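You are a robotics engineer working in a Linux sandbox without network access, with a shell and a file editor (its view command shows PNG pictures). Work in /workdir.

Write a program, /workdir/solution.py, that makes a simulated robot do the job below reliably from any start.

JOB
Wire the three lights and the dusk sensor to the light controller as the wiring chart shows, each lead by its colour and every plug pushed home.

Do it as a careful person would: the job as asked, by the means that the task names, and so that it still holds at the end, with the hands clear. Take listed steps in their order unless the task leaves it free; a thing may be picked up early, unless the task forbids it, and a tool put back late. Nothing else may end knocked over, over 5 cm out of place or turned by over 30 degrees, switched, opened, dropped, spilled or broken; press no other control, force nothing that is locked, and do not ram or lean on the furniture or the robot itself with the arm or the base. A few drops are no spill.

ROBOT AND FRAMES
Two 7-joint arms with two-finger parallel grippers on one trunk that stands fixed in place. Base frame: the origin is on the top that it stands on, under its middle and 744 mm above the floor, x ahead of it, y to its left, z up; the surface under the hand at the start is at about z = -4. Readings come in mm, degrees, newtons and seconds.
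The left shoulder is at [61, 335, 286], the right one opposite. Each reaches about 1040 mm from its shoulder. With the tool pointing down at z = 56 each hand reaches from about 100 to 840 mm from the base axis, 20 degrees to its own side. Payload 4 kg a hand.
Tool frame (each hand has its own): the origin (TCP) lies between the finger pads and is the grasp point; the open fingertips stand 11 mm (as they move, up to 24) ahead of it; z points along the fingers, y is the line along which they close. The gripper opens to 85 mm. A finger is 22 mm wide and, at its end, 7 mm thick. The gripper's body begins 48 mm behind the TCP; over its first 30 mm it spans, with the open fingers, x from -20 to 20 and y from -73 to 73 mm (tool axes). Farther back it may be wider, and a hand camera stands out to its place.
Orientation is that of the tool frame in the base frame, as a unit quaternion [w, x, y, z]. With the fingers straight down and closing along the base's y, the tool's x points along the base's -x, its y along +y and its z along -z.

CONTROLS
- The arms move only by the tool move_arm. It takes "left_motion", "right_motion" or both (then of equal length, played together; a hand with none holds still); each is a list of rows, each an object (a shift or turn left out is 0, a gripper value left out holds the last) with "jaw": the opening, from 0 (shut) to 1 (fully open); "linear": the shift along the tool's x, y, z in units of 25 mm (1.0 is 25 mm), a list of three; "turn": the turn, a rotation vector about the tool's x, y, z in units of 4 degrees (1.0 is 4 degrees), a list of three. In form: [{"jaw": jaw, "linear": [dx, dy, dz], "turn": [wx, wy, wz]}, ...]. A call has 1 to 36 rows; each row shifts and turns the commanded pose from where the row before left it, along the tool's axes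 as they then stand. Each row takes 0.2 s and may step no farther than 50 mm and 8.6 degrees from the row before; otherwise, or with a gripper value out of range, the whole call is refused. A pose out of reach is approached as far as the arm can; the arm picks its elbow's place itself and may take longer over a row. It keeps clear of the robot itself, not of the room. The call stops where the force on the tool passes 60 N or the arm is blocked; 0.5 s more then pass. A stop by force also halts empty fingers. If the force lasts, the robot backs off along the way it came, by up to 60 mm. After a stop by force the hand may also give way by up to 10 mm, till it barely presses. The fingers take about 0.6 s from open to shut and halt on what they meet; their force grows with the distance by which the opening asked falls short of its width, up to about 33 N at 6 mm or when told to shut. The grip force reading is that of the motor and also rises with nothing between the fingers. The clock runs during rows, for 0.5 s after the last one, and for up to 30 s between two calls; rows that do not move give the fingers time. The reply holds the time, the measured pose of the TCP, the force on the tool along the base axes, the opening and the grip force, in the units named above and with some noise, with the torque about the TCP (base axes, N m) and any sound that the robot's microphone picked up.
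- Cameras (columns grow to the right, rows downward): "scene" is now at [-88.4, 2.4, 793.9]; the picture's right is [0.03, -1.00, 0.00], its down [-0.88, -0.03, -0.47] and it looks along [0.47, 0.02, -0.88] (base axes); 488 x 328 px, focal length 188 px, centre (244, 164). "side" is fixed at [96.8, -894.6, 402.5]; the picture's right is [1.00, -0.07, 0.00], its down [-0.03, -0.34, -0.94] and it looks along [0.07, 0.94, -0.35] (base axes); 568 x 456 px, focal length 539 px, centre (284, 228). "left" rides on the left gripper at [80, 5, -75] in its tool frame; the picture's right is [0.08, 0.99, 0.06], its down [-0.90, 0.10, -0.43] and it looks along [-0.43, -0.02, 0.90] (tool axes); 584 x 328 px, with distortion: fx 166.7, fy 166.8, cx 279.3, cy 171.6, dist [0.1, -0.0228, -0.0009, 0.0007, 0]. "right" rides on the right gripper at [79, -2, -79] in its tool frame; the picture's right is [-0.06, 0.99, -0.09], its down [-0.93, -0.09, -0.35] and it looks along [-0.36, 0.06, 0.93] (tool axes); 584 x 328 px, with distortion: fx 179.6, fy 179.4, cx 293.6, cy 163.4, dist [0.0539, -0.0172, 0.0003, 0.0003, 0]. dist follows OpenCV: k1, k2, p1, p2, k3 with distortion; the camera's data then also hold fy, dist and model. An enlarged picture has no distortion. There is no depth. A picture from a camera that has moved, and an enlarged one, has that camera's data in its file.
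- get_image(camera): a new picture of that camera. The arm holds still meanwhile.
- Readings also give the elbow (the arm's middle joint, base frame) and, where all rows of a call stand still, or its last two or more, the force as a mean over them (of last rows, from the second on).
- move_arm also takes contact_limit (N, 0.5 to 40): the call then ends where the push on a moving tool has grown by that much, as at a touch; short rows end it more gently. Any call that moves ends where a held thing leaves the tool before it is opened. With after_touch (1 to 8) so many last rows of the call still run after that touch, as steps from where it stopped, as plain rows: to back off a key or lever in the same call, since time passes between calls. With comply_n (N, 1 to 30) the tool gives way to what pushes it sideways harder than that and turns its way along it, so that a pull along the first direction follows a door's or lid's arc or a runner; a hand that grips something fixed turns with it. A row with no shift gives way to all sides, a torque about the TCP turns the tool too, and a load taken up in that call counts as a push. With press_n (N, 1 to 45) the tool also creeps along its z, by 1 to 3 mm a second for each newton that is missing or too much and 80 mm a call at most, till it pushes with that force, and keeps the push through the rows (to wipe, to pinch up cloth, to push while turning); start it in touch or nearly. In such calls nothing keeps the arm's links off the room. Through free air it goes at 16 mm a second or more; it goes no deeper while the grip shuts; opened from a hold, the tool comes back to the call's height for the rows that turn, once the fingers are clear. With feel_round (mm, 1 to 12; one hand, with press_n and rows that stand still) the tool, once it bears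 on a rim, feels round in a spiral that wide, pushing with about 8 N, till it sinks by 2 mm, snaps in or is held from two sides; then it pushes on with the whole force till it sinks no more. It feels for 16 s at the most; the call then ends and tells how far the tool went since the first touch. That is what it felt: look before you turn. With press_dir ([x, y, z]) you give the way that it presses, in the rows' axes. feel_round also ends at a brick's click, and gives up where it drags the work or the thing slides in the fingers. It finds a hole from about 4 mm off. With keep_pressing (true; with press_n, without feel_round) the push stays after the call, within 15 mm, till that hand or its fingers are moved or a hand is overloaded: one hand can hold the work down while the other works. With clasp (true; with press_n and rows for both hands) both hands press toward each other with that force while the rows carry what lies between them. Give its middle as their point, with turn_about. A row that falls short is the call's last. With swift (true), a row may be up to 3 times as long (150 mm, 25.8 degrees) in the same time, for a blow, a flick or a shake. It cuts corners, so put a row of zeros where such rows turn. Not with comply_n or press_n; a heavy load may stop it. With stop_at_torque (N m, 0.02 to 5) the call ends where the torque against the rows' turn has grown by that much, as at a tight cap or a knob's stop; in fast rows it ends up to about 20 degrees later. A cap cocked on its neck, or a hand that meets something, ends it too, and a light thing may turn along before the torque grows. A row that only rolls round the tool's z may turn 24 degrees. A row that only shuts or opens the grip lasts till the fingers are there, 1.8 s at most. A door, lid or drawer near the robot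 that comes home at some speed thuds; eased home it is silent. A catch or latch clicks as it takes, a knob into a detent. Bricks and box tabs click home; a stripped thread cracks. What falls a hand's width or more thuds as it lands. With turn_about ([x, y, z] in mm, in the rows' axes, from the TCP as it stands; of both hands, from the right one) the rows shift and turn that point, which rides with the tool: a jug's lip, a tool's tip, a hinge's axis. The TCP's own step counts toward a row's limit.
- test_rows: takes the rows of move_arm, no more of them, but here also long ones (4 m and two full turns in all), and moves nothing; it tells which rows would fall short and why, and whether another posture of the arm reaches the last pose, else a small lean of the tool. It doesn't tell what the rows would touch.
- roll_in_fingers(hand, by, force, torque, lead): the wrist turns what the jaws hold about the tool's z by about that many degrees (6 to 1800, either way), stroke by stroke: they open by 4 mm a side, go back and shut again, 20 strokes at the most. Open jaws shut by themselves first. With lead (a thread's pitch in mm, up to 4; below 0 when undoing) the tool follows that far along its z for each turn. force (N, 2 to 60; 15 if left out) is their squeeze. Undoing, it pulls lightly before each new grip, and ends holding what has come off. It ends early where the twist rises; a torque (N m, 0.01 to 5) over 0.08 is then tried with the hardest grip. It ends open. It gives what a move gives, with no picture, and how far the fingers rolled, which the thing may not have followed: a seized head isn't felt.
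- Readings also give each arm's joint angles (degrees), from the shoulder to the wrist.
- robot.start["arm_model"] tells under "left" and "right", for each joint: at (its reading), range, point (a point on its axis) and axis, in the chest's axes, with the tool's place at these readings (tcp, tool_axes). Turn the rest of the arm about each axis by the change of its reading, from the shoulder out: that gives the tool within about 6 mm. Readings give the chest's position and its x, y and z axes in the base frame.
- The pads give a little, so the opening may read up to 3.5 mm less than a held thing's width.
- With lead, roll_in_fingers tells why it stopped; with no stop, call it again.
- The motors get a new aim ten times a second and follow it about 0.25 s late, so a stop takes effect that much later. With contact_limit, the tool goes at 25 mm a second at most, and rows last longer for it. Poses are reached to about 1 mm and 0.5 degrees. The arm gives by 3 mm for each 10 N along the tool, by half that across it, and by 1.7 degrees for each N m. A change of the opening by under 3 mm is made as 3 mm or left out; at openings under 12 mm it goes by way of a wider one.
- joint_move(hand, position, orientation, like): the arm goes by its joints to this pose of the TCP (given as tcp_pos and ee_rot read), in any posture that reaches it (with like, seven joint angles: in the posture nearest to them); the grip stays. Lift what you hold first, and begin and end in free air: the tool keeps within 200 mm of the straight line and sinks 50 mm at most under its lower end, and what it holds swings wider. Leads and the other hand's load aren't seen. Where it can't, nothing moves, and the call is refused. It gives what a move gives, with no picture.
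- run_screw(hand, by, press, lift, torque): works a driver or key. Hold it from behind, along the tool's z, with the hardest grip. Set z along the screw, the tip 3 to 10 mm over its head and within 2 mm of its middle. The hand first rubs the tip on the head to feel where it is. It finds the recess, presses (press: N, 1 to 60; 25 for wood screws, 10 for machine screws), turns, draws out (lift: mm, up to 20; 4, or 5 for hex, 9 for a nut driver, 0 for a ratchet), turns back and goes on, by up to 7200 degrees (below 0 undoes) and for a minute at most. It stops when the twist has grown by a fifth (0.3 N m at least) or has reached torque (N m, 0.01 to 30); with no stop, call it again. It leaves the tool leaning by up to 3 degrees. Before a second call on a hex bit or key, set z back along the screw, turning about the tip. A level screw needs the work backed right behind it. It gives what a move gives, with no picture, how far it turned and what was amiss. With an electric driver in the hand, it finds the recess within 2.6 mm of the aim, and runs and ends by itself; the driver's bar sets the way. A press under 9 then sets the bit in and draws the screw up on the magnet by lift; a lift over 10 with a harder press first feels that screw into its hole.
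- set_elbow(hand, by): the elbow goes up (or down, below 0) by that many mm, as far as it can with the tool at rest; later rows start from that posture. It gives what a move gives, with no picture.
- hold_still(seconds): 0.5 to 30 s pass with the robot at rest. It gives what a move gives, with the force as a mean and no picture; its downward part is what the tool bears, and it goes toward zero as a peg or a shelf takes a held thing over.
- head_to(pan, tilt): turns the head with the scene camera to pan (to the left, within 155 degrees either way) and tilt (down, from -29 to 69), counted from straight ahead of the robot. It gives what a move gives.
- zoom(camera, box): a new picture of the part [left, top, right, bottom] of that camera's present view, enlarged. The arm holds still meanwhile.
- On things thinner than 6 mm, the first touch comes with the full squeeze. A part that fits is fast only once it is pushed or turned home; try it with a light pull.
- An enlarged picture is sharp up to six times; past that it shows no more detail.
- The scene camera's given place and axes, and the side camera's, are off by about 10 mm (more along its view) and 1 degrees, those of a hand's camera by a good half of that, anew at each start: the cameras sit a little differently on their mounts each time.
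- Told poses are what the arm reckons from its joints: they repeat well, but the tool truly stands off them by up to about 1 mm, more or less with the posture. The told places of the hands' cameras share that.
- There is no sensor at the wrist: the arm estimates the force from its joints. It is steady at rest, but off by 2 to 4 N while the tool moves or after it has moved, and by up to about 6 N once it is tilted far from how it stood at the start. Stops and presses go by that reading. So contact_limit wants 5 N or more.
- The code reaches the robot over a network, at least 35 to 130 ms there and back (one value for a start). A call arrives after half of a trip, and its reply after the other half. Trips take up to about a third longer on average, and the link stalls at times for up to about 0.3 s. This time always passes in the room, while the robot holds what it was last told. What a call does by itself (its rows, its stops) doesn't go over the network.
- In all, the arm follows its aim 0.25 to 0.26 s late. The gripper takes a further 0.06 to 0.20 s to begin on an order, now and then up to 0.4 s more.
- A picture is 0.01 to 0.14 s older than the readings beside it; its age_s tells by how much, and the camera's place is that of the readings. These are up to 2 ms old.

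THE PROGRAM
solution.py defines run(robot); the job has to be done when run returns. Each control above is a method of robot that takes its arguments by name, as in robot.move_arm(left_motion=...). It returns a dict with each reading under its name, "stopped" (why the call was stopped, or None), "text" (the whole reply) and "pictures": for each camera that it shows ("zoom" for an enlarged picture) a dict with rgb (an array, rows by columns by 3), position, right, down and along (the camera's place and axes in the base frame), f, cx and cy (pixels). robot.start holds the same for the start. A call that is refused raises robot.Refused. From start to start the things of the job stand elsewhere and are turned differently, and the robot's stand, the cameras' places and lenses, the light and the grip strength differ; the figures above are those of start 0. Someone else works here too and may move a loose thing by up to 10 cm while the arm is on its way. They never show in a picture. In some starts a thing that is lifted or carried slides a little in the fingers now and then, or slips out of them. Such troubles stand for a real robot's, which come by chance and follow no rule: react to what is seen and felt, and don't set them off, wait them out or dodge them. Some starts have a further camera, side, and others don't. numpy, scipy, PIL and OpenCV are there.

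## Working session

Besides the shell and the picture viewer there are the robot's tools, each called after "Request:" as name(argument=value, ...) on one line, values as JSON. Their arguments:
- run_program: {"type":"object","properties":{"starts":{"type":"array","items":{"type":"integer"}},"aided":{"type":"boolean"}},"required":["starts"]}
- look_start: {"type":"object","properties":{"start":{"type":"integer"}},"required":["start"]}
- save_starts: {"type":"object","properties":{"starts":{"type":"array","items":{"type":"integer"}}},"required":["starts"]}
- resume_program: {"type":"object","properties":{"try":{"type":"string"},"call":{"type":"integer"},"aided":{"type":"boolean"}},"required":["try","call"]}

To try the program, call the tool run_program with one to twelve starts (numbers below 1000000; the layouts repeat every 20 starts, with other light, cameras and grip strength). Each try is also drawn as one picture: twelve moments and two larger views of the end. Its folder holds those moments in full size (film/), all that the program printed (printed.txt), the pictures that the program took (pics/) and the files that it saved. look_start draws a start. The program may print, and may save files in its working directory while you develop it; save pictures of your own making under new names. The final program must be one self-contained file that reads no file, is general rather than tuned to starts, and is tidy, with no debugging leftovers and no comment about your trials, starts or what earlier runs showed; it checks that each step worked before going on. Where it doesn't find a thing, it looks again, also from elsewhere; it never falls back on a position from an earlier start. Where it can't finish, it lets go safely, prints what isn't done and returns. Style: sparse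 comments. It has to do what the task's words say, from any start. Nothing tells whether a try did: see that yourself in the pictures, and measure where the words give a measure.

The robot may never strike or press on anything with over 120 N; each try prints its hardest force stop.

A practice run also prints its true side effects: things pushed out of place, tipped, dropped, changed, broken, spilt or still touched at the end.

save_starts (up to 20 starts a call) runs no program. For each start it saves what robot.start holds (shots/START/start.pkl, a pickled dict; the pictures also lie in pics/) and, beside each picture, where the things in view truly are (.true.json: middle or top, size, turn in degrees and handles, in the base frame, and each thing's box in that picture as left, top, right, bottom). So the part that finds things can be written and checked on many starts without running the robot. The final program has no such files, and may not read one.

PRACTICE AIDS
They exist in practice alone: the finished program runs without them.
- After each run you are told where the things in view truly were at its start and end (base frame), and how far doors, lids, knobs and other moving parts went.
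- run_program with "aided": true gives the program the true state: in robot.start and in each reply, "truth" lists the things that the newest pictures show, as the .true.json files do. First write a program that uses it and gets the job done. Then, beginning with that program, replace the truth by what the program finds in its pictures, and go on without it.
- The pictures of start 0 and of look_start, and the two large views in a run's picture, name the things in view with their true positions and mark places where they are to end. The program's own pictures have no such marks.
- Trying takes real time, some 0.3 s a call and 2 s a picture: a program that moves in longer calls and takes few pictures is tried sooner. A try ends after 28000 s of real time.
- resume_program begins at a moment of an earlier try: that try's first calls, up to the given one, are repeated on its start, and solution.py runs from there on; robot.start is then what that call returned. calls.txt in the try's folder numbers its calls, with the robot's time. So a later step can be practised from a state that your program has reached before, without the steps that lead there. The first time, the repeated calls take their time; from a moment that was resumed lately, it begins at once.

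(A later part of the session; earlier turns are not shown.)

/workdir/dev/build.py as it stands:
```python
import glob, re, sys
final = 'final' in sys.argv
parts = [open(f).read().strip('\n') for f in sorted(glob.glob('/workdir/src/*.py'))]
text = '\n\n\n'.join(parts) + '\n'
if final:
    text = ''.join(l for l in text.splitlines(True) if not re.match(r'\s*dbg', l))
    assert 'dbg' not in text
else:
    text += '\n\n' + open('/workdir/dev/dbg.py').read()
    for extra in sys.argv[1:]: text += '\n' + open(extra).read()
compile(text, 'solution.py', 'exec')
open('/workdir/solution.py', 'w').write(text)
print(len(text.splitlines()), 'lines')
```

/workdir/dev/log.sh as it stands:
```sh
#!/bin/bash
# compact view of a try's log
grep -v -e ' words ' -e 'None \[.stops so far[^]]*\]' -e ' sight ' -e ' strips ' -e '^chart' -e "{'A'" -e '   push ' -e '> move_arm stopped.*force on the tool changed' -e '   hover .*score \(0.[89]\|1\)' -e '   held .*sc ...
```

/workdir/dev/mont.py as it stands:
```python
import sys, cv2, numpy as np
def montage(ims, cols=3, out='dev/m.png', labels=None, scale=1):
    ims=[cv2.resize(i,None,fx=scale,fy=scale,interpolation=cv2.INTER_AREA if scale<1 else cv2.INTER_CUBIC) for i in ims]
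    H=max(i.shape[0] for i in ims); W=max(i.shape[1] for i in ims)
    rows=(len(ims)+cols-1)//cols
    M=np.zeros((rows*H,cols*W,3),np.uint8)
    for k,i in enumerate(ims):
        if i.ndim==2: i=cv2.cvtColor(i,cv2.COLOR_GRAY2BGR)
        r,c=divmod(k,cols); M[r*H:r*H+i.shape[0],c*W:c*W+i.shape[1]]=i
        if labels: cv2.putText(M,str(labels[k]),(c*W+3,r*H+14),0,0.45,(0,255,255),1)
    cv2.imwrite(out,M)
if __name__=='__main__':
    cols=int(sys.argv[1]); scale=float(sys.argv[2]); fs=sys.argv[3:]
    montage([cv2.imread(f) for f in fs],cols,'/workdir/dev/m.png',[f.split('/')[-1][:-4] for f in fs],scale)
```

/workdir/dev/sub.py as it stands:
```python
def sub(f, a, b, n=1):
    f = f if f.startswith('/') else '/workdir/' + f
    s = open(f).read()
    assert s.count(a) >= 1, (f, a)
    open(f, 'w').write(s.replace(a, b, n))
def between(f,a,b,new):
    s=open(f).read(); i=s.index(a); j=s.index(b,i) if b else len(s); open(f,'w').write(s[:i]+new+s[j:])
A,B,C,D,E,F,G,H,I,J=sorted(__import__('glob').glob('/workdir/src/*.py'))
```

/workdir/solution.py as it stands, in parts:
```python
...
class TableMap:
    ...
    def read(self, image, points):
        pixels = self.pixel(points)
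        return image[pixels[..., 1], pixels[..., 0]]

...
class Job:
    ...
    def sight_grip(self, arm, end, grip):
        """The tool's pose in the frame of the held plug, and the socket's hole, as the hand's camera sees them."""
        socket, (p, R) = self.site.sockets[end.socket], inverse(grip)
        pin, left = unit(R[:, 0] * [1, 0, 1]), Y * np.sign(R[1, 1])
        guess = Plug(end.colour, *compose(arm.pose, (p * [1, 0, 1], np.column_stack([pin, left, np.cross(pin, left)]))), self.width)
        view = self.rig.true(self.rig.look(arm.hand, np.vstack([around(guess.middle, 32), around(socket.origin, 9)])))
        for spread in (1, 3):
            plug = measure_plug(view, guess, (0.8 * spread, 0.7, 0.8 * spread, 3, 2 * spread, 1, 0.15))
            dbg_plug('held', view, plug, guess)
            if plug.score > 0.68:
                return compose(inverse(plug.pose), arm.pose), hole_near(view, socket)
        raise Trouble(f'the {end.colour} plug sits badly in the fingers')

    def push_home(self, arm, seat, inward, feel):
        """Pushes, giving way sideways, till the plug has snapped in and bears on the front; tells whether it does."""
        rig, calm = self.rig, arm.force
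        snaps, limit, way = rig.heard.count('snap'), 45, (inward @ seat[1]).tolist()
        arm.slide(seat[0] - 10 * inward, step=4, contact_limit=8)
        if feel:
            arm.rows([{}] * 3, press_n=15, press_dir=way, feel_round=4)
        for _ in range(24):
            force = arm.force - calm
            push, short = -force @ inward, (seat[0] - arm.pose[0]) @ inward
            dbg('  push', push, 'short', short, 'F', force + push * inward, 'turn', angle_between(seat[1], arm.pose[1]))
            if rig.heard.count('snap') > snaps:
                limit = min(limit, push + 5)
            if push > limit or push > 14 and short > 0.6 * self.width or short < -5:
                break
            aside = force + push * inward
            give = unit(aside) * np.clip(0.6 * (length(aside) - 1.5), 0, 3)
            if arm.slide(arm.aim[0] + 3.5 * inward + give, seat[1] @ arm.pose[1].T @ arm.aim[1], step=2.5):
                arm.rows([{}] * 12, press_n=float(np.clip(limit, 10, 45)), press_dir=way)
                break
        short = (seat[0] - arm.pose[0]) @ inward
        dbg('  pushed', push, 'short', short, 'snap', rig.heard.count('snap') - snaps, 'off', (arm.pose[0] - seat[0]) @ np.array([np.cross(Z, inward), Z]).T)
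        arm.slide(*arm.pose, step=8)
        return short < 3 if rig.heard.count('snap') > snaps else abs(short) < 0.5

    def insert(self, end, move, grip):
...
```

```bash
cd /workdir && cat > /tmp/e.py <<'EOF'
import sys; sys.path.insert(0,'/workdir/dev')
from sub import *
sub(J,"push > 14 and short > 0.6 * self.width","push > 14 + 8 * feel and short > 0.6 * self.width")
sub(J,"return short < 3 if","return short < 4.5 if")
sub(J,"(0.8 * spread, 0.7, 0.8 * spread, 3, 2 * spread, 1, 0.15)","(0.6 * spread, 0.7, 0.6 * spread, 3, 1.2 * spread, 1, 0.15)")
EOF
python3 /tmp/e.py && python3 dev/build.py && python3 -c "import ast;ast.parse(open('solution.py').read())"
```

```text
1979 lines
```

Request:
run_program(starts=[221,225,227,229,231,212,233,234,235,236,237,238], aided=true)

```text
start 221: the program ran to its end; ended at 1700 s after 1301 calls; force stops 0; side effects: none; picture: runs/016_start221/film.png
truly, at the start (base frame, mm): red lead middle [279.0, 320.0, -1.0]; red plug middle [177.0, 567.0, 4.0], turned 42.0 degrees; red plug middle [272.0, 57.0, 4.0], turned 42.0 degrees; blue lead middle [122.0, 241.0, -1.0]; blue plug middle [126.0, 503.0, 4.0], turned -89.0 degrees; blue plug middle [68.0, -19.0, 4.0], turned -117.0 degrees; yellow lead middle [188.0, 138.0, -1.0]; yellow plug middle [172.0, 404.0, 4.0], turned -79.0 degrees; yellow plug middle [92.0, -83.0, 4.0], turned 162.0 degrees; white lead middle [248.0, 193.0, -1.0]; white plug middle [288.0, 408.0, 4.0], turned 2.0 degrees; white plug middle [203.0, -62.0, 4.0], turned -74.0 degrees; wiring chart middle [566.0, 160.0, 134.0], turned -93.0 degrees; lamp carton middle [654.0, 652.0, 78.0], turned 172.0 degrees
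truly, at the end (base frame, mm): red lead middle [194.0, 394.0, 5.0]; red plug middle [272.0, 614.0, 5.0], turned -116.0 degrees; red plug middle [310.0, 256.0, 38.0], turned -87.0 degrees; blue lead middle [201.0, 377.0, 10.0]; blue plug middle [334.0, 494.0, 37.0], turned -95.0 degrees; blue plug middle [304.0, 203.0, 36.0], turned -167.0 degrees; yellow lead middle [237.0, 81.0, 23.0]; yellow plug middle [298.0, 149.0, 37.0], turned -89.0 degrees; yellow plug middle [269.0, -142.0, 37.0], turned 90.0 degrees; white lead middle [162.0, 32.0, 13.0]; white plug middle [293.0, 95.0, 38.0], turned 89.0 degrees; white plug middle [281.0, -23.0, 37.0], turned 168.0 degrees
  return bound(*args, **kwds)
SEATED 7 calls 1301

start 225: the program ran to its end; ended at 1253 s after 998 calls; force stops 0; side effects: none; picture: runs/016_start225/film.png
truly, at the start (base frame, mm): red lead middle [183.0, 65.0, -3.0]; red plug middle [150.0, 328.0, 2.0], turned -24.0 degrees; red plug middle [194.0, -188.0, 2.0], turned -41.0 degrees; blue lead middle [-50.0, 3.0, -4.0]; blue plug middle [33.0, 216.0, 2.0], turned -115.0 degrees; blue plug middle [12.0, -253.0, 2.0], turned -57.0 degrees; yellow lead middle [195.0, 171.0, -3.0]; yellow plug middle [249.0, 420.0, 2.0], turned -84.0 degrees; yellow plug middle [124.0, -80.0, 2.0], turned -158.0 degrees; white lead middle [239.0, -86.0, -3.0]; white plug middle [222.0, 177.0, 2.0], turned -82.0 degrees; white plug middle [274.0, -347.0, 2.0], turned -103.0 degrees; wiring chart middle [539.0, -111.0, 127.0], turned -89.0 degrees; lamp carton middle [573.0, 514.0, 40.0], turned -127.0 degrees
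truly, at the end (base frame, mm): red lead middle [154.0, 134.0, 9.0]; red plug middle [293.0, 211.0, 33.0], turned 85.0 degrees; red plug middle [289.0, 89.0, 34.0], turned 1.0 degrees; blue lead middle [190.0, 161.0, 8.0]; blue plug middle [298.0, 330.0, 33.0], turned 87.0 degrees; blue plug middle [287.0, 37.0, 33.0], turned 94.0 degrees; yellow lead middle [156.0, -148.0, 10.0]; yellow plug middle [285.0, -15.0, 34.0], turned 92.0 degrees; yellow plug middle [274.0, -309.0, 33.0], turned 90.0 degrees; white lead middle [178.0, -52.0, 12.0]; white plug middle [283.0, -66.0, 34.0], turned -94.0 degrees; white plug middle [279.0, -188.0, 33.0], turned 151.0 degrees
  return bound(*args, **kwds)
SEATED 8 calls 987

start 227: the program ran to its end; ended at 1349 s after 878 calls; force stops 1, the hardest at 68 N; side effects: dl yellow lead a on the floor; dl yellow lead b on the floor; picture: runs/016_start227/film.png
truly, at the start (base frame, mm): red lead middle [308.0, 286.0, 0.0]; red plug middle [518.0, 452.0, 5.0], turned -106.0 degrees; red plug middle [82.0, 159.0, 5.0], turned 92.0 degrees; blue lead middle [244.0, 355.0, -1.0]; blue plug middle [325.0, 589.0, 5.0], turned -113.0 degrees; blue plug middle [27.0, 232.0, 5.0], turned -135.0 degrees; yellow lead middle [333.0, 380.0, -1.0]; yellow plug middle [466.0, 614.0, 5.0], turned -104.0 degrees; yellow plug middle [143.0, 189.0, 5.0], turned -161.0 degrees; white lead middle [303.0, 215.0, -1.0]; white plug middle [484.0, 403.0, 5.0], turned -139.0 degrees; white plug middle [113.0, 54.0, 5.0], turned -140.0 degrees; wiring chart middle [466.0, -28.0, 135.0], turned -136.0 degrees
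truly, at the end (base frame, mm): red lead middle [393.0, 424.0, 18.0]; red plug middle [469.0, 349.0, 37.0], turned -126.0 degrees; red plug middle [392.0, 259.0, 38.0], turned -135.0 degrees; blue lead middle [404.0, 422.0, 11.0]; blue plug middle [551.0, 436.0, 38.0], turned 13.0 degrees; blue plug middle [355.0, 218.0, 38.0], turned -131.0 degrees; yellow lead middle [537.0, 946.0, -739.0]; yellow plug middle [631.0, 835.0, -735.0], turned 81.0 degrees; yellow plug middle [698.0, 927.0, -735.0], turned 51.0 degrees; white lead middle [195.0, 211.0, 17.0]; white plug middle [283.0, 137.0, 38.0], turned -132.0 degrees; white plug middle [204.0, 49.0, 38.0], turned -133.0 degrees
  return bound(*args, **kwds)
SEATED 6 calls 877

start 229: the program ran to its end; ended at 1942 s after 1510 calls; force stops 0; side effects: dl blue lead is still touched; picture: runs/016_start229/film.png
truly, at the start (base frame, mm): red lead middle [226.0, 241.0, 1.0]; red plug middle [169.0, 507.0, 6.0], turned -73.0 degrees; red plug middle [282.0, -26.0, 6.0], turned -76.0 degrees; blue lead middle [66.0, -6.0, 1.0]; blue plug middle [24.0, 251.0, 6.0], turned -79.0 degrees; blue plug middle [106.0, -245.0, 6.0], turned -75.0 degrees; yellow lead middle [192.0, 236.0, 2.0]; yellow plug middle [267.0, 481.0, 7.0], turned -112.0 degrees; yellow plug middle [180.0, -35.0, 6.0], turned -18.0 degrees; white lead middle [212.0, 131.0, 2.0]; white plug middle [266.0, 385.0, 6.0], turned -124.0 degrees; white plug middle [229.0, -138.0, 6.0], turned -97.0 degrees; wiring chart middle [546.0, 141.0, 135.0], turned -80.0 degrees; lamp carton middle [588.0, 617.0, 43.0], turned -92.0 degrees
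truly, at the end (base frame, mm): red lead middle [158.0, 182.0, 13.0]; red plug middle [278.0, 295.0, 39.0], turned 92.0 degrees; red plug middle [285.0, 175.0, 39.0], turned -144.0 degrees; blue lead middle [160.0, 285.0, 17.0]; blue plug middle [272.0, 416.0, 39.0], turned -87.0 degrees; blue plug middle [288.0, 122.0, 39.0], turned -87.0 degrees; yellow lead middle [176.0, -77.0, 13.0]; yellow plug middle [291.0, 69.0, 38.0], turned 0.0 degrees; yellow plug middle [307.0, -224.0, 39.0], turned 147.0 degrees; white lead middle [165.0, -74.0, 12.0]; white plug middle [293.0, 16.0, 39.0], turned 85.0 degrees; white plug middle [300.0, -104.0, 38.0], turned 171.0 degrees
  return bound(*args, **kwds)
SEATED 8 calls 1508

start 231: the program ran to its end; ended at 1075 s after 785 calls; force stops 0; side effects: dl white lead is still touched; picture: runs/016_start231/film.png
truly, at the start (base frame, mm): red lead middle [272.0, -59.0, -5.0]; red plug middle [228.0, 204.0, 0.0], turned -68.0 degrees; red plug middle [290.0, -323.0, 0.0], turned 118.0 degrees; blue lead middle [123.0, -304.0, -5.0]; blue plug middle [67.0, -42.0, 0.0], turned -97.0 degrees; blue plug middle [163.0, -568.0, 0.0], turned -55.0 degrees; yellow lead middle [164.0, -108.0, -5.0]; yellow plug middle [123.0, 134.0, 0.0], turned -75.0 degrees; yellow plug middle [163.0, -374.0, 0.0], turned -94.0 degrees; white lead middle [180.0, -184.0, -5.0]; white plug middle [201.0, 79.0, 0.0], turned -100.0 degrees; white plug middle [212.0, -450.0, 0.0], turned -69.0 degrees; wiring chart middle [543.0, -114.0, 117.0], turned -87.0 degrees; tie carton middle [638.0, -666.0, 57.0], turned 157.0 degrees
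truly, at the end (base frame, mm): red lead middle [164.0, 1.0, 8.0]; red plug middle [284.0, 33.0, 31.0], turned 50.0 degrees; red plug middle [298.0, -88.0, 31.0], turned -179.0 degrees; blue lead middle [168.0, 1.0, 7.0]; blue plug middle [272.0, 153.0, 31.0], turned 96.0 degrees; blue plug middle [304.0, -140.0, 32.0], turned 8.0 degrees; yellow lead middle [201.0, -343.0, 5.0]; yellow plug middle [309.0, -191.0, 31.0], turned 60.0 degrees; yellow plug middle [341.0, -483.0, 31.0], turned 98.0 degrees; white lead middle [184.0, -294.0, 8.0]; white plug middle [315.0, -242.0, 31.0], turned -80.0 degrees; white plug middle [328.0, -364.0, 31.0], turned 97.0 degrees
  return bound(*args, **kwds)
SEATED 8 calls 782

start 212: the program ran to its end; ended at 662 s after 535 calls; force stops 0; side effects: none; picture: runs/016_start212/film.png
truly, at the start (base frame, mm): red lead middle [245.0, 36.0, -3.0]; red plug middle [181.0, 299.0, 1.0], turned -37.0 degrees; red plug middle [297.0, -229.0, 1.0], turned -90.0 degrees; blue lead middle [231.0, -137.0, -4.0]; blue plug middle [219.0, 134.0, 1.0], turned -93.0 degrees; blue plug middle [249.0, -408.0, 1.0], turned -79.0 degrees; yellow lead middle [240.0, 106.0, -2.0]; yellow plug middle [279.0, 371.0, 1.0], turned -113.0 degrees; yellow plug middle [173.0, -155.0, 1.0], turned -164.0 degrees; white lead middle [245.0, -51.0, -3.0]; white plug middle [282.0, 220.0, 1.0], turned 28.0 degrees; white plug middle [204.0, -320.0, 1.0], turned 148.0 degrees; wiring chart middle [564.0, 38.0, 121.0], turned -80.0 degrees; tie carton middle [654.0, -528.0, 19.0], turned -118.0 degrees
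truly, at the end (base frame, mm): red lead middle [215.0, 84.0, 11.0]; red plug middle [312.0, 195.0, 31.0], turned 20.0 degrees; red plug middle [321.0, 70.0, 32.0], turned 91.0 degrees; blue lead middle [206.0, 130.0, 8.0]; blue plug middle [304.0, 315.0, 31.0], turned 94.0 degrees; blue plug middle [324.0, 20.0, 31.0], turned 94.0 degrees; yellow lead middle [227.0, -151.0, 5.0]; yellow plug middle [327.0, -29.0, 31.0], turned -86.0 degrees; yellow plug middle [347.0, -324.0, 31.0], turned 96.0 degrees; white lead middle [217.0, -93.0, 8.0]; white plug middle [331.0, -79.0, 32.0], turned 178.0 degrees; white plug middle [339.0, -204.0, 31.0], turned 166.0 degrees
SEATED 8 calls 535

start 233: the program ran to its end; ended at 1318 s after 860 calls; force stops 1, the hardest at 72 N; side effects: none; picture: runs/016_start233/film.png
truly, at the start (base frame, mm): red lead middle [194.0, 283.0, -4.0]; red plug middle [249.0, 548.0, 2.0], turned 77.0 degrees; red plug middle [174.0, 10.0, 2.0], turned -90.0 degrees; blue lead middle [119.0, 52.0, -4.0]; blue plug middle [122.0, 299.0, 2.0], turned -174.0 degrees; blue plug middle [147.0, -213.0, 2.0], turned -90.0 degrees; yellow lead middle [150.0, 213.0, -4.0]; yellow plug middle [146.0, 488.0, 2.0], turned -89.0 degrees; yellow plug middle [154.0, -62.0, 2.0], turned -121.0 degrees; white lead middle [236.0, 176.0, -4.0]; white plug middle [300.0, 420.0, 2.0], turned 146.0 degrees; white plug middle [278.0, -89.0, 2.0], turned -87.0 degrees; wiring chart middle [583.0, 104.0, 131.0], turned -95.0 degrees; lamp carton middle [634.0, 625.0, 36.0], turned -58.0 degrees
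truly, at the end (base frame, mm): red lead middle [236.0, 226.0, 8.0]; red plug middle [319.0, 369.0, 35.0], turned 85.0 degrees; red plug middle [309.0, 252.0, 35.0], turned 131.0 degrees; blue lead middle [193.0, 347.0, 12.0]; blue plug middle [329.0, 489.0, 35.0], turned -95.0 degrees; blue plug middle [306.0, 197.0, 35.0], turned -95.0 degrees; yellow lead middle [163.0, 9.0, 11.0]; yellow plug middle [301.0, 142.0, 35.0], turned 84.0 degrees; yellow plug middle [279.0, -150.0, 35.0], turned 123.0 degrees; white lead middle [159.0, 49.0, 6.0]; white plug middle [297.0, 87.0, 35.0], turned 81.0 degrees; white plug middle [288.0, -30.0, 35.0], turned 91.0 degrees
  return bound(*args, **kwds)
SEATED 8 calls 860

start 234: the program ran to its end; ended at 1078 s after 812 calls; force stops 0; side effects: none; picture: runs/016_start234/film.png
truly, at the start (base frame, mm): red lead middle [315.0, 265.0, -3.0]; red plug middle [510.0, 460.0, 3.0], turned -130.0 degrees; red plug middle [120.0, 71.0, 3.0], turned -126.0 degrees; blue lead middle [206.0, 322.0, -3.0]; blue plug middle [371.0, 511.0, 3.0], turned -127.0 degrees; blue plug middle [-44.0, 232.0, 3.0], turned -174.0 degrees; yellow lead middle [180.0, 203.0, -3.0]; yellow plug middle [370.0, 399.0, 3.0], turned -170.0 degrees; yellow plug middle [-40.0, 86.0, 3.0], turned -178.0 degrees; white lead middle [299.0, 162.0, -3.0]; white plug middle [478.0, 369.0, 3.0], turned -130.0 degrees; white plug middle [108.0, -29.0, 3.0], turned 83.0 degrees; wiring chart middle [608.0, 53.0, 135.0], turned -135.0 degrees
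truly, at the end (base frame, mm): red lead middle [365.0, 278.0, 12.0]; red plug middle [479.0, 309.0, 37.0], turned -130.0 degrees; red plug middle [397.0, 225.0, 38.0], turned -23.0 degrees; blue lead middle [367.0, 333.0, 12.0]; blue plug middle [562.0, 395.0, 37.0], turned -58.0 degrees; blue plug middle [358.0, 185.0, 37.0], turned 49.0 degrees; yellow lead middle [128.0, 118.0, 12.0]; yellow plug middle [320.0, 145.0, 38.0], turned 60.0 degrees; yellow plug middle [117.0, -65.0, 37.0], turned 46.0 degrees; white lead middle [180.0, 122.0, 17.0]; white plug middle [282.0, 105.0, 37.0], turned 46.0 degrees; white plug middle [200.0, 21.0, 37.0], turned -132.0 degrees
  return bound(*args, **kwds)
SEATED 8 calls 812

start 235: the program ran to its end; ended at 1629 s after 1061 calls; force stops 0; side effects: dl yellow lead is still touched; picture: runs/016_start235/film.png
truly, at the start (base frame, mm): red lead middle [397.0, 320.0, 2.0]; red plug middle [564.0, 524.0, 6.0], turned -134.0 degrees; red plug middle [233.0, 111.0, 6.0], turned -98.0 degrees; blue lead middle [135.0, 173.0, 1.0]; blue plug middle [316.0, 351.0, 6.0], turned -163.0 degrees; blue plug middle [-104.0, 87.0, 6.0], turned -149.0 degrees; yellow lead middle [284.0, 244.0, 2.0]; yellow plug middle [446.0, 455.0, 6.0], turned -56.0 degrees; yellow plug middle [69.0, 83.0, 6.0], turned 170.0 degrees; white lead middle [337.0, 252.0, 1.0]; white plug middle [533.0, 442.0, 6.0], turned -133.0 degrees; white plug middle [141.0, 63.0, 6.0], turned -130.0 degrees; wiring chart middle [463.0, -40.0, 132.0], turned -141.0 degrees
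truly, at the end (base frame, mm): red lead middle [319.0, 302.0, 31.0]; red plug middle [482.0, 302.0, 36.0], turned -18.0 degrees; red plug middle [394.0, 215.0, 37.0], turned 46.0 degrees; blue lead middle [426.0, 378.0, 13.0]; blue plug middle [570.0, 388.0, 36.0], turned -129.0 degrees; blue plug middle [359.0, 183.0, 37.0], turned -141.0 degrees; yellow lead middle [127.0, 122.0, 24.0]; yellow plug middle [323.0, 145.0, 36.0], turned -5.0 degrees; yellow plug middle [112.0, -61.0, 37.0], turned 40.0 degrees; white lead middle [318.0, 83.0, 75.0]; white plug middle [287.0, 111.0, 37.0], turned -137.0 degrees; white plug middle [198.0, 24.0, 37.0], turned 0.0 degrees
  return bound(*args, **kwds)
SEATED 5 calls 1061

start 236: the program ran to its end; ended at 1070 s after 757 calls; force stops 0; side effects: none; picture: runs/016_start236/film.png
truly, at the start (base frame, mm): red lead middle [191.0, -293.0, 0.0]; red plug middle [158.0, -21.0, 5.0], turned -83.0 degrees; red plug middle [181.0, -563.0, 5.0], turned 101.0 degrees; blue lead middle [137.0, -282.0, 0.0]; blue plug middle [81.0, -36.0, 5.0], turned -72.0 degrees; blue plug middle [41.0, -524.0, 5.0], turned -82.0 degrees; yellow lead middle [178.0, -207.0, 1.0]; yellow plug middle [140.0, 62.0, 5.0], turned -44.0 degrees; yellow plug middle [162.0, -469.0, 5.0], turned -142.0 degrees; white lead middle [262.0, -228.0, 0.0]; white plug middle [231.0, 32.0, 5.0], turned -72.0 degrees; white plug middle [282.0, -472.0, 5.0], turned -85.0 degrees; wiring chart middle [544.0, -242.0, 139.0], turned -86.0 degrees; tie carton middle [613.0, -701.0, 21.0], turned -88.0 degrees
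truly, at the end (base frame, mm): red lead middle [191.0, -131.0, 16.0]; red plug middle [288.0, -3.0, 39.0], turned 43.0 degrees; red plug middle [292.0, -120.0, 39.0], turned 92.0 degrees; blue lead middle [162.0, -33.0, 14.0]; blue plug middle [284.0, 117.0, 39.0], turned 89.0 degrees; blue plug middle [293.0, -175.0, 40.0], turned -1.0 degrees; yellow lead middle [175.0, -367.0, 13.0]; yellow plug middle [295.0, -230.0, 39.0], turned 122.0 degrees; yellow plug middle [306.0, -523.0, 39.0], turned -92.0 degrees; white lead middle [210.0, -261.0, 19.0]; white plug middle [297.0, -286.0, 39.0], turned -83.0 degrees; white plug middle [300.0, -402.0, 39.0], turned 92.0 degrees
  return bound(*args, **kwds)
SEATED 8 calls 757

start 237: the program ran to its end; ended at 1784 s after 1080 calls; force stops 0; side effects: dl blue lead a on the floor; dl blue lead b on the floor; dl yellow lead is still touched; picture: runs/016_start237/film.png
truly, at the start (base frame, mm): red lead middle [158.0, -101.0, 3.0]; red plug middle [192.0, 167.0, 7.0], turned -79.0 degrees; red plug middle [127.0, -371.0, 7.0], turned -175.0 degrees; blue lead middle [9.0, -295.0, 2.0]; blue plug middle [111.0, -72.0, 7.0], turned -134.0 degrees; blue plug middle [80.0, -520.0, 7.0], turned -49.0 degrees; yellow lead middle [185.0, -41.0, 2.0]; yellow plug middle [158.0, 230.0, 7.0], turned -24.0 degrees; yellow plug middle [176.0, -309.0, 9.0], turned 166.0 degrees; white lead middle [159.0, -181.0, 2.0]; white plug middle [126.0, 89.0, 7.0], turned 157.0 degrees; white plug middle [180.0, -452.0, 7.0], turned -85.0 degrees; wiring chart middle [502.0, -221.0, 125.0], turned -92.0 degrees
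truly, at the end (base frame, mm): red lead middle [121.0, -78.0, 14.0]; red plug middle [228.0, 30.0, 38.0], turned 26.0 degrees; red plug middle [226.0, -94.0, 38.0], turned 93.0 degrees; blue lead middle [-292.0, -360.0, -734.0]; blue plug middle [-148.0, -531.0, -733.0], turned -144.0 degrees; blue plug middle [-489.0, -198.0, -733.0], turned 55.0 degrees; yellow lead middle [55.0, -325.0, 8.0]; yellow plug middle [38.0, -80.0, 7.0], turned -49.0 degrees; yellow plug middle [220.0, -490.0, 37.0], turned -92.0 degrees; white lead middle [125.0, -261.0, 14.0]; white plug middle [224.0, -246.0, 38.0], turned -91.0 degrees; white plug middle [222.0, -369.0, 38.0], turned 89.0 degrees
  return bound(*args, **kwds)
SEATED 5 calls 1080

start 238: the program ran to its end; ended at 928 s after 749 calls; force stops 1, the hardest at 62 N; side effects: none; picture: runs/016_start238/film.png
truly, at the start (base frame, mm): red lead middle [192.0, 153.0, -3.0]; red plug middle [129.0, 410.0, 0.0], turned -82.0 degrees; red plug middle [221.0, -110.0, 0.0], turned -61.0 degrees; blue lead middle [51.0, 3.0, -5.0]; blue plug middle [40.0, 248.0, 0.0], turned -93.0 degrees; blue plug middle [16.0, -243.0, 0.0], turned -105.0 degrees; yellow lead middle [208.0, 156.0, 0.0]; yellow plug middle [250.0, 420.0, 0.0], turned -178.0 degrees; yellow plug middle [139.0, -97.0, 1.0], turned -124.0 degrees; white lead middle [204.0, 44.0, -2.0]; white plug middle [257.0, 310.0, 0.0], turned 162.0 degrees; white plug middle [178.0, -225.0, 0.0], turned 179.0 degrees; wiring chart middle [531.0, 120.0, 132.0], turned -95.0 degrees; lamp carton middle [606.0, 570.0, 38.0], turned -96.0 degrees
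truly, at the end (base frame, mm): red lead middle [150.0, 190.0, 7.0]; red plug middle [286.0, 278.0, 31.0], turned 83.0 degrees; red plug middle [274.0, 155.0, 32.0], turned 87.0 degrees; blue lead middle [169.0, 233.0, 12.0]; blue plug middle [297.0, 397.0, 31.0], turned 84.0 degrees; blue plug middle [270.0, 104.0, 31.0], turned 147.0 degrees; yellow lead middle [136.0, -107.0, 7.0]; yellow plug middle [265.0, 53.0, 32.0], turned 88.0 degrees; yellow plug middle [237.0, -240.0, 31.0], turned 90.0 degrees; white lead middle [141.0, 9.0, 12.0]; white plug middle [260.0, 3.0, 32.0], turned 137.0 degrees; white plug middle [248.0, -120.0, 32.0], turned -96.0 degrees
  return bound(*args, **kwds)
SEATED 8 calls 748
```

```bash
cd /workdir && bash dev/log.sh 016_start227 190
```

```text
[61 92s] table -3.16 width 16.05 [-3.5, -3.5, -3.5, -3.5, -3.5, -3.5, -3.5, -3.5]
[74 98s] try white SPOT plug r t25F l-0 r15 c105 n15 h87
[78 106s]   beside 0 inf
[99 134s]   hole 0.04 [ 0.   2.6 -2.9]
[109 144s]   pushed 25.18 short 0.73 snap 1 off [0.3 1.2]
[124 152s] draw white D at 0 P [-41. 267.] > [-101.  273.] swing 0 worth 32 to [-101.  273.] then 87 l t0 l-24 r-0 c26 n7 h56 1
[127 168s]   beside 0 13.37
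[149 190s] try white D plug l t14 l0 r-45 c101 n14 h86
[152 198s]   beside 1 12.32
[177 236s]   pushed 19.92 short 1.48 snap 1 off [1.1 0.7]
[191 248s] draw yellow SENSOR at 281 C [-137.  135.] > [-131.  455.] swing -1 worth -147 to [-141.  174.] then 260 l t0 l6 r-0 c42 n12 h52 1
[200 277s]   cord grip 1.0 [0.5 0.4 0.1] 1.76
[221 306s] draw yellow SENSOR at 0 P [-135.  176.] > [-164.  229.] swing 0 worth -46 to [-164.  229.] then 260 l t0 l0 r0 c32 n7 h50 1
[223 326s]   beside 0 23.75
[244 351s] draw yellow SENSOR at 57 C [-147.  276.] > [-98. 312.] swing -12 worth -33 to [-132.  266.] then 260 l t0 l0 r0 c23 n7 h50 1
[253 378s]   cord grip 2.8 [-1.6 -0.5  0. ] 0.46
[269 393s] draw yellow SENSOR at 0 P [-127.  267.] > [-134.  208.] swing 0 worth 8 to [-134.  208.] then 260 l t0 l0 r0 c18 n7 h50 1
[271 410s]   beside 0 42.03
[292 434s] draw yellow SENSOR at 0 P [-132.  200.] > [-242.  199.] swing 0 worth 35 to [-242.  199.] then 260 l t0 l0 r0 c36 n8 h50 1
[294 450s]   beside 0 31.3
[317 477s] draw yellow SENSOR at 0 P [-242.  196.] > [-195.   96.] swing 0 worth 36 to [-195.   96.] then 260 l t15 l0 r0 c26 n8 h52 1
[319 490s]   beside 0 26.11
[342 517s] try red STEP plug l t25 l0 r-15 c72 n11 h87
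[345 531s]   beside 0 inf
[367 559s]   pushed 16.74 short 1.65 snap 1 off [0.1 1.1]
[381 570s] try red A plug r t14 l0 r15 c81 n15 h87
[384 582s]   beside 0 15.15
[414 624s]   pushed 22.83 short 0.94 snap 1 off [-0.2  1. ]
[428 634s] draw yellow SENSOR at 202 C [-159.  279.] > [-132.  386.] swing -20 worth 5 to [-146.  186.] then 260 l t0 l0 r0 c30 n8 h50 1
[437 662s]   cord grip 2.8 [ 0.2  0.8 -0.2] 0.86
[454 680s] draw yellow SENSOR at 113 C [-143.  294.] > [-101.  396.] swing -4 worth 10 to [-152.  294.] then 260 l t0 l0 r0 c32 n8 h50 1
[463 704s]   cord grip 2.8 [ 0.2 -0.6  0.3] 0.66
[480 722s] try blue POST plug l t25 l0 r0 c45 n17 h94
[480 722s]   refused [-18.3 -14.9   0.6  59.6   0.9  95.3 119.3] [-10.   27.8  12.2 118.8  28.4  42.7  56.3]
[483 729s]   beside 0 inf
[513 767s]   pushed 24.12 short 1.37 snap 1 off [0.2 1.3]
[528 782s] draw blue B at 321 C [-156.  174.] > [-112.  338.] swing -2 worth -103 to [-211.   33.] then 182 l t0 l0 r0 c29 n9 h50 50
[537 814s]   cord grip 3.1 [-0.5  1.3 -0.5] 0.76
[546 833s]   > joint_move stopped (left hand): the arm was blocked; the commanded pose is now the measured one ['stops so far: 1', 'stopped (left hand): the arm was blocked; the commanded po
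[546 833s]   hop off left [-20. -15.   0.  60.   0.  95. 120.] [-38.6  35.5 -31.5  89.7  18.   65.9 137. ] [ 137.4   39.9 -507.9]
the left arm was stopped: stopped (left hand): the arm was blocked; the commanded pose is now the measured one
[556 837s]   > joint_move stopped (left hand): the arm was blocked; the commanded pose is now the measured one ['stops so far: 2', 'stopped (left hand): the arm was blocked; the commanded po
[556 837s]   hop off left [-56.   48.5  11.8  56.5 -26.6  73.1  82.9] [-45.9  55.  -14.6  75.   -8.7  78.7 114. ] [  15.7 -325.7 -110.1]
the left arm was stopped: stopped (left hand): the arm was blocked; the commanded pose is now the measured one
[558 841s]   > joint_move stopped (left hand): the force on the tool passed its limit at 68 N (the readings are from after the stop); the commanded pose is now the measured one ['stops so fa
[558 841s]   hop off left [-56.   45.1   9.9  62.1 -24.9  68.7  76.8] [-47.5  51.8 -12.2  72.2 -13.7  82.4 104.7] [  31.4 -295.2  -73.4]
the left arm was stopped: stopped (left hand): the force on the tool passed its limit at 68 N (the readings are from after the stop); the commanded pose is now the measured one
[562 849s] try blue B plug r t4 l-8 r23 c194 n12 h88
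[565 856s]   beside 0 16.24
[591 889s]   pushed 22.66 short 0.11 snap 1 off [-0.4  0.7]
[605 899s] draw yellow SENSOR at 0 P [-154.  285.] > [-206.  316.] swing 0 worth -29 to [-206.  316.] then 260 l t0 l0 r0 c14 n7 h50 1
[607 912s]   beside 2 0.0
a cord lies over the yellow plug
[617 916s] draw yellow SENSOR at 163 C [-83. 426.] > [-112.  478.] swing 1 worth -56 to [-130.  324.] then 260 l t0 l0 r0 c47 n7 h50 1
[626 941s]   cord grip 2.8 [1.2 0.  0.2] 0.76
[642 958s] draw yellow SENSOR at 114 C [-110.  429.] > [-278.  453.] swing 63 worth -40 to [-184.  389.] then 260 l t0 l0 r0 c34 n10 h50 1
[651 982s]   cord grip 2.8 [ 0.  -0.4 -0.1] 0.76
[670 1003s] draw yellow SENSOR at 0 P [-191.  378.] > [-220.  325.] swing 0 worth 39 to [-220.  325.] then 260 l t0 l0 r0 c26 n7 h50 1
[672 1022s]   beside 0 inf
[693 1045s] draw yellow SENSOR at 0 P [-217.  317.] > [-273.  296.] swing 0 worth 34 to [-273.  296.] then 260 l t0 l0 r0 c14 n7 h50 1
[695 1058s]   beside 0 26.02
the left hand finds no place to look from
the right hand finds no place to look from
no hand can look there
[716 1081s] draw yellow SENSOR at 0 P [-269.  284.] > [-323.  312.] swing 0 worth 29 to [-323.  312.] then 260 l t0 l0 r0 c13 n7 h50 1
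[718 1095s]   beside 0 inf
the left hand finds no place to look from
the right hand finds no place to look from
no hand can look there
[739 1118s] draw yellow SENSOR at 0 P [-321.  301.] > [-214.  328.] swing 0 worth 31 to [-214.  328.] then 260 l t0 l0 r0 c15 n8 h50 1
[741 1132s]   beside 0 inf
the left hand finds no place to look from
the right hand finds no place to look from
no hand can look there
[763 1158s] draw yellow SENSOR at 0 P [-215.  319.] > [-239.  374.] swing 0 worth 29 to [-239.  374.] then 260 l t0 l0 r0 c16 n7 h50 1
[765 1171s]   beside 0 40.66
[776 1190s]   > move_arm None ['heard: thud, thud', 'stops so far: 3, the hardest at 68 N']
the yellow cord is not in view
the yellow cord is not in view
the yellow cord is not in view
the yellow cord is not in view
no move was found
the yellow cord is not in view
the yellow cord is not in view
the yellow cord is not in view
the yellow cord is not in view
no move was found
the yellow cord is not in view
the yellow cord is not in view
the yellow cord is not in view
the yellow cord is not in view
no move was found
not done: no plug in C, SENSOR
```

```bash
cd /workdir && ls runs/016_start227 | grep -v pkl | tr '\n' ' '; ls runs/016_start227/film
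```

```text
calls.txt d0008_001_chart.jpg d0011_002_front.jpg d0012_003_front.jpg d0013_004_front.jpg d0015_005_front.jpg d0017_006_front.jpg d0019_007_front.jpg d0021_008_front.jpg d0026_009_front.jpg d0032_010_front.jpg d0035_011_front.jpg d0037_012_front.jpg d0039_013_front.jpg d0042_014_front.jpg d0074_017_map.jpg d0078_018_hover.jpg d0099_020_held.jpg d0124_023_map.jpg d0127_024_hover.jpg d0149_027_map.jpg d0152_028_hover.jpg d0170_030_held.jpg d0191_033_map.jpg d0194_034_cord.jpg d0221_036_map.jpg d0223_037_hover.jpg d0244_040_map.jpg d0247_041_cord.jpg d0269_043_map.jpg d0271_044_hover.jpg d0292_047_map.jpg d0294_048_hover.jpg d0317_051_map.jpg d0319_052_hover.jpg d0342_055_map.jpg d0345_056_hover.jpg d0360_058_held.jpg d0381_061_map.jpg d0384_062_hover.jpg d0403_064_held.jpg d0428_067_map.jpg d0431_068_cord.jpg d0454_070_map.jpg d0457_071_cord.jpg d0480_073_map.jpg d0483_074_hover.jpg d0504_076_held.jpg d0528_079_map.jpg d0531_080_cord.jpg d0562_083_map.jpg d0565_084_hover.jpg d0580_086_held.jpg d0605_089_map.jpg d0607_090_hover.jpg d0617_093_map.jpg d0620_094_cord.jpg d0642_096_map.jpg d0645_097_cord.jpg d0670_099_map.jpg d0672_100_hover.jpg d0693_103_map.jpg d0695_104_hover.jpg d0716_107_map.jpg d0718_108_hover.jpg d0739_111_map.jpg d0741_112_hover.jpg d0763_115_map.jpg d0765_116_hover.jpg d0808_122_map.jpg d0842_127_map.jpg d0876_132_map.jpg film film.png log.txt pics printed.txt solution.py 00_0s.png
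01_31s.png
02_79s.png
03_120s.png
04_198s.png
05_281s.png
06_457s.png
07_652s.png
08_809s.png
09_949s.png
10_1175s.png
11_1349s.png
```

```bash
cd /workdir && R=runs/016_start227; python3 dev/mont.py 2 0.62 $R/d0074_017_map.jpg $R/d0191_033_map.jpg $R/d0528_079_map.jpg $R/d0562_083_map.jpg $R/d0693_103_map.jpg $R/d0763_115_map.jpg
```

```text
(no output)
```

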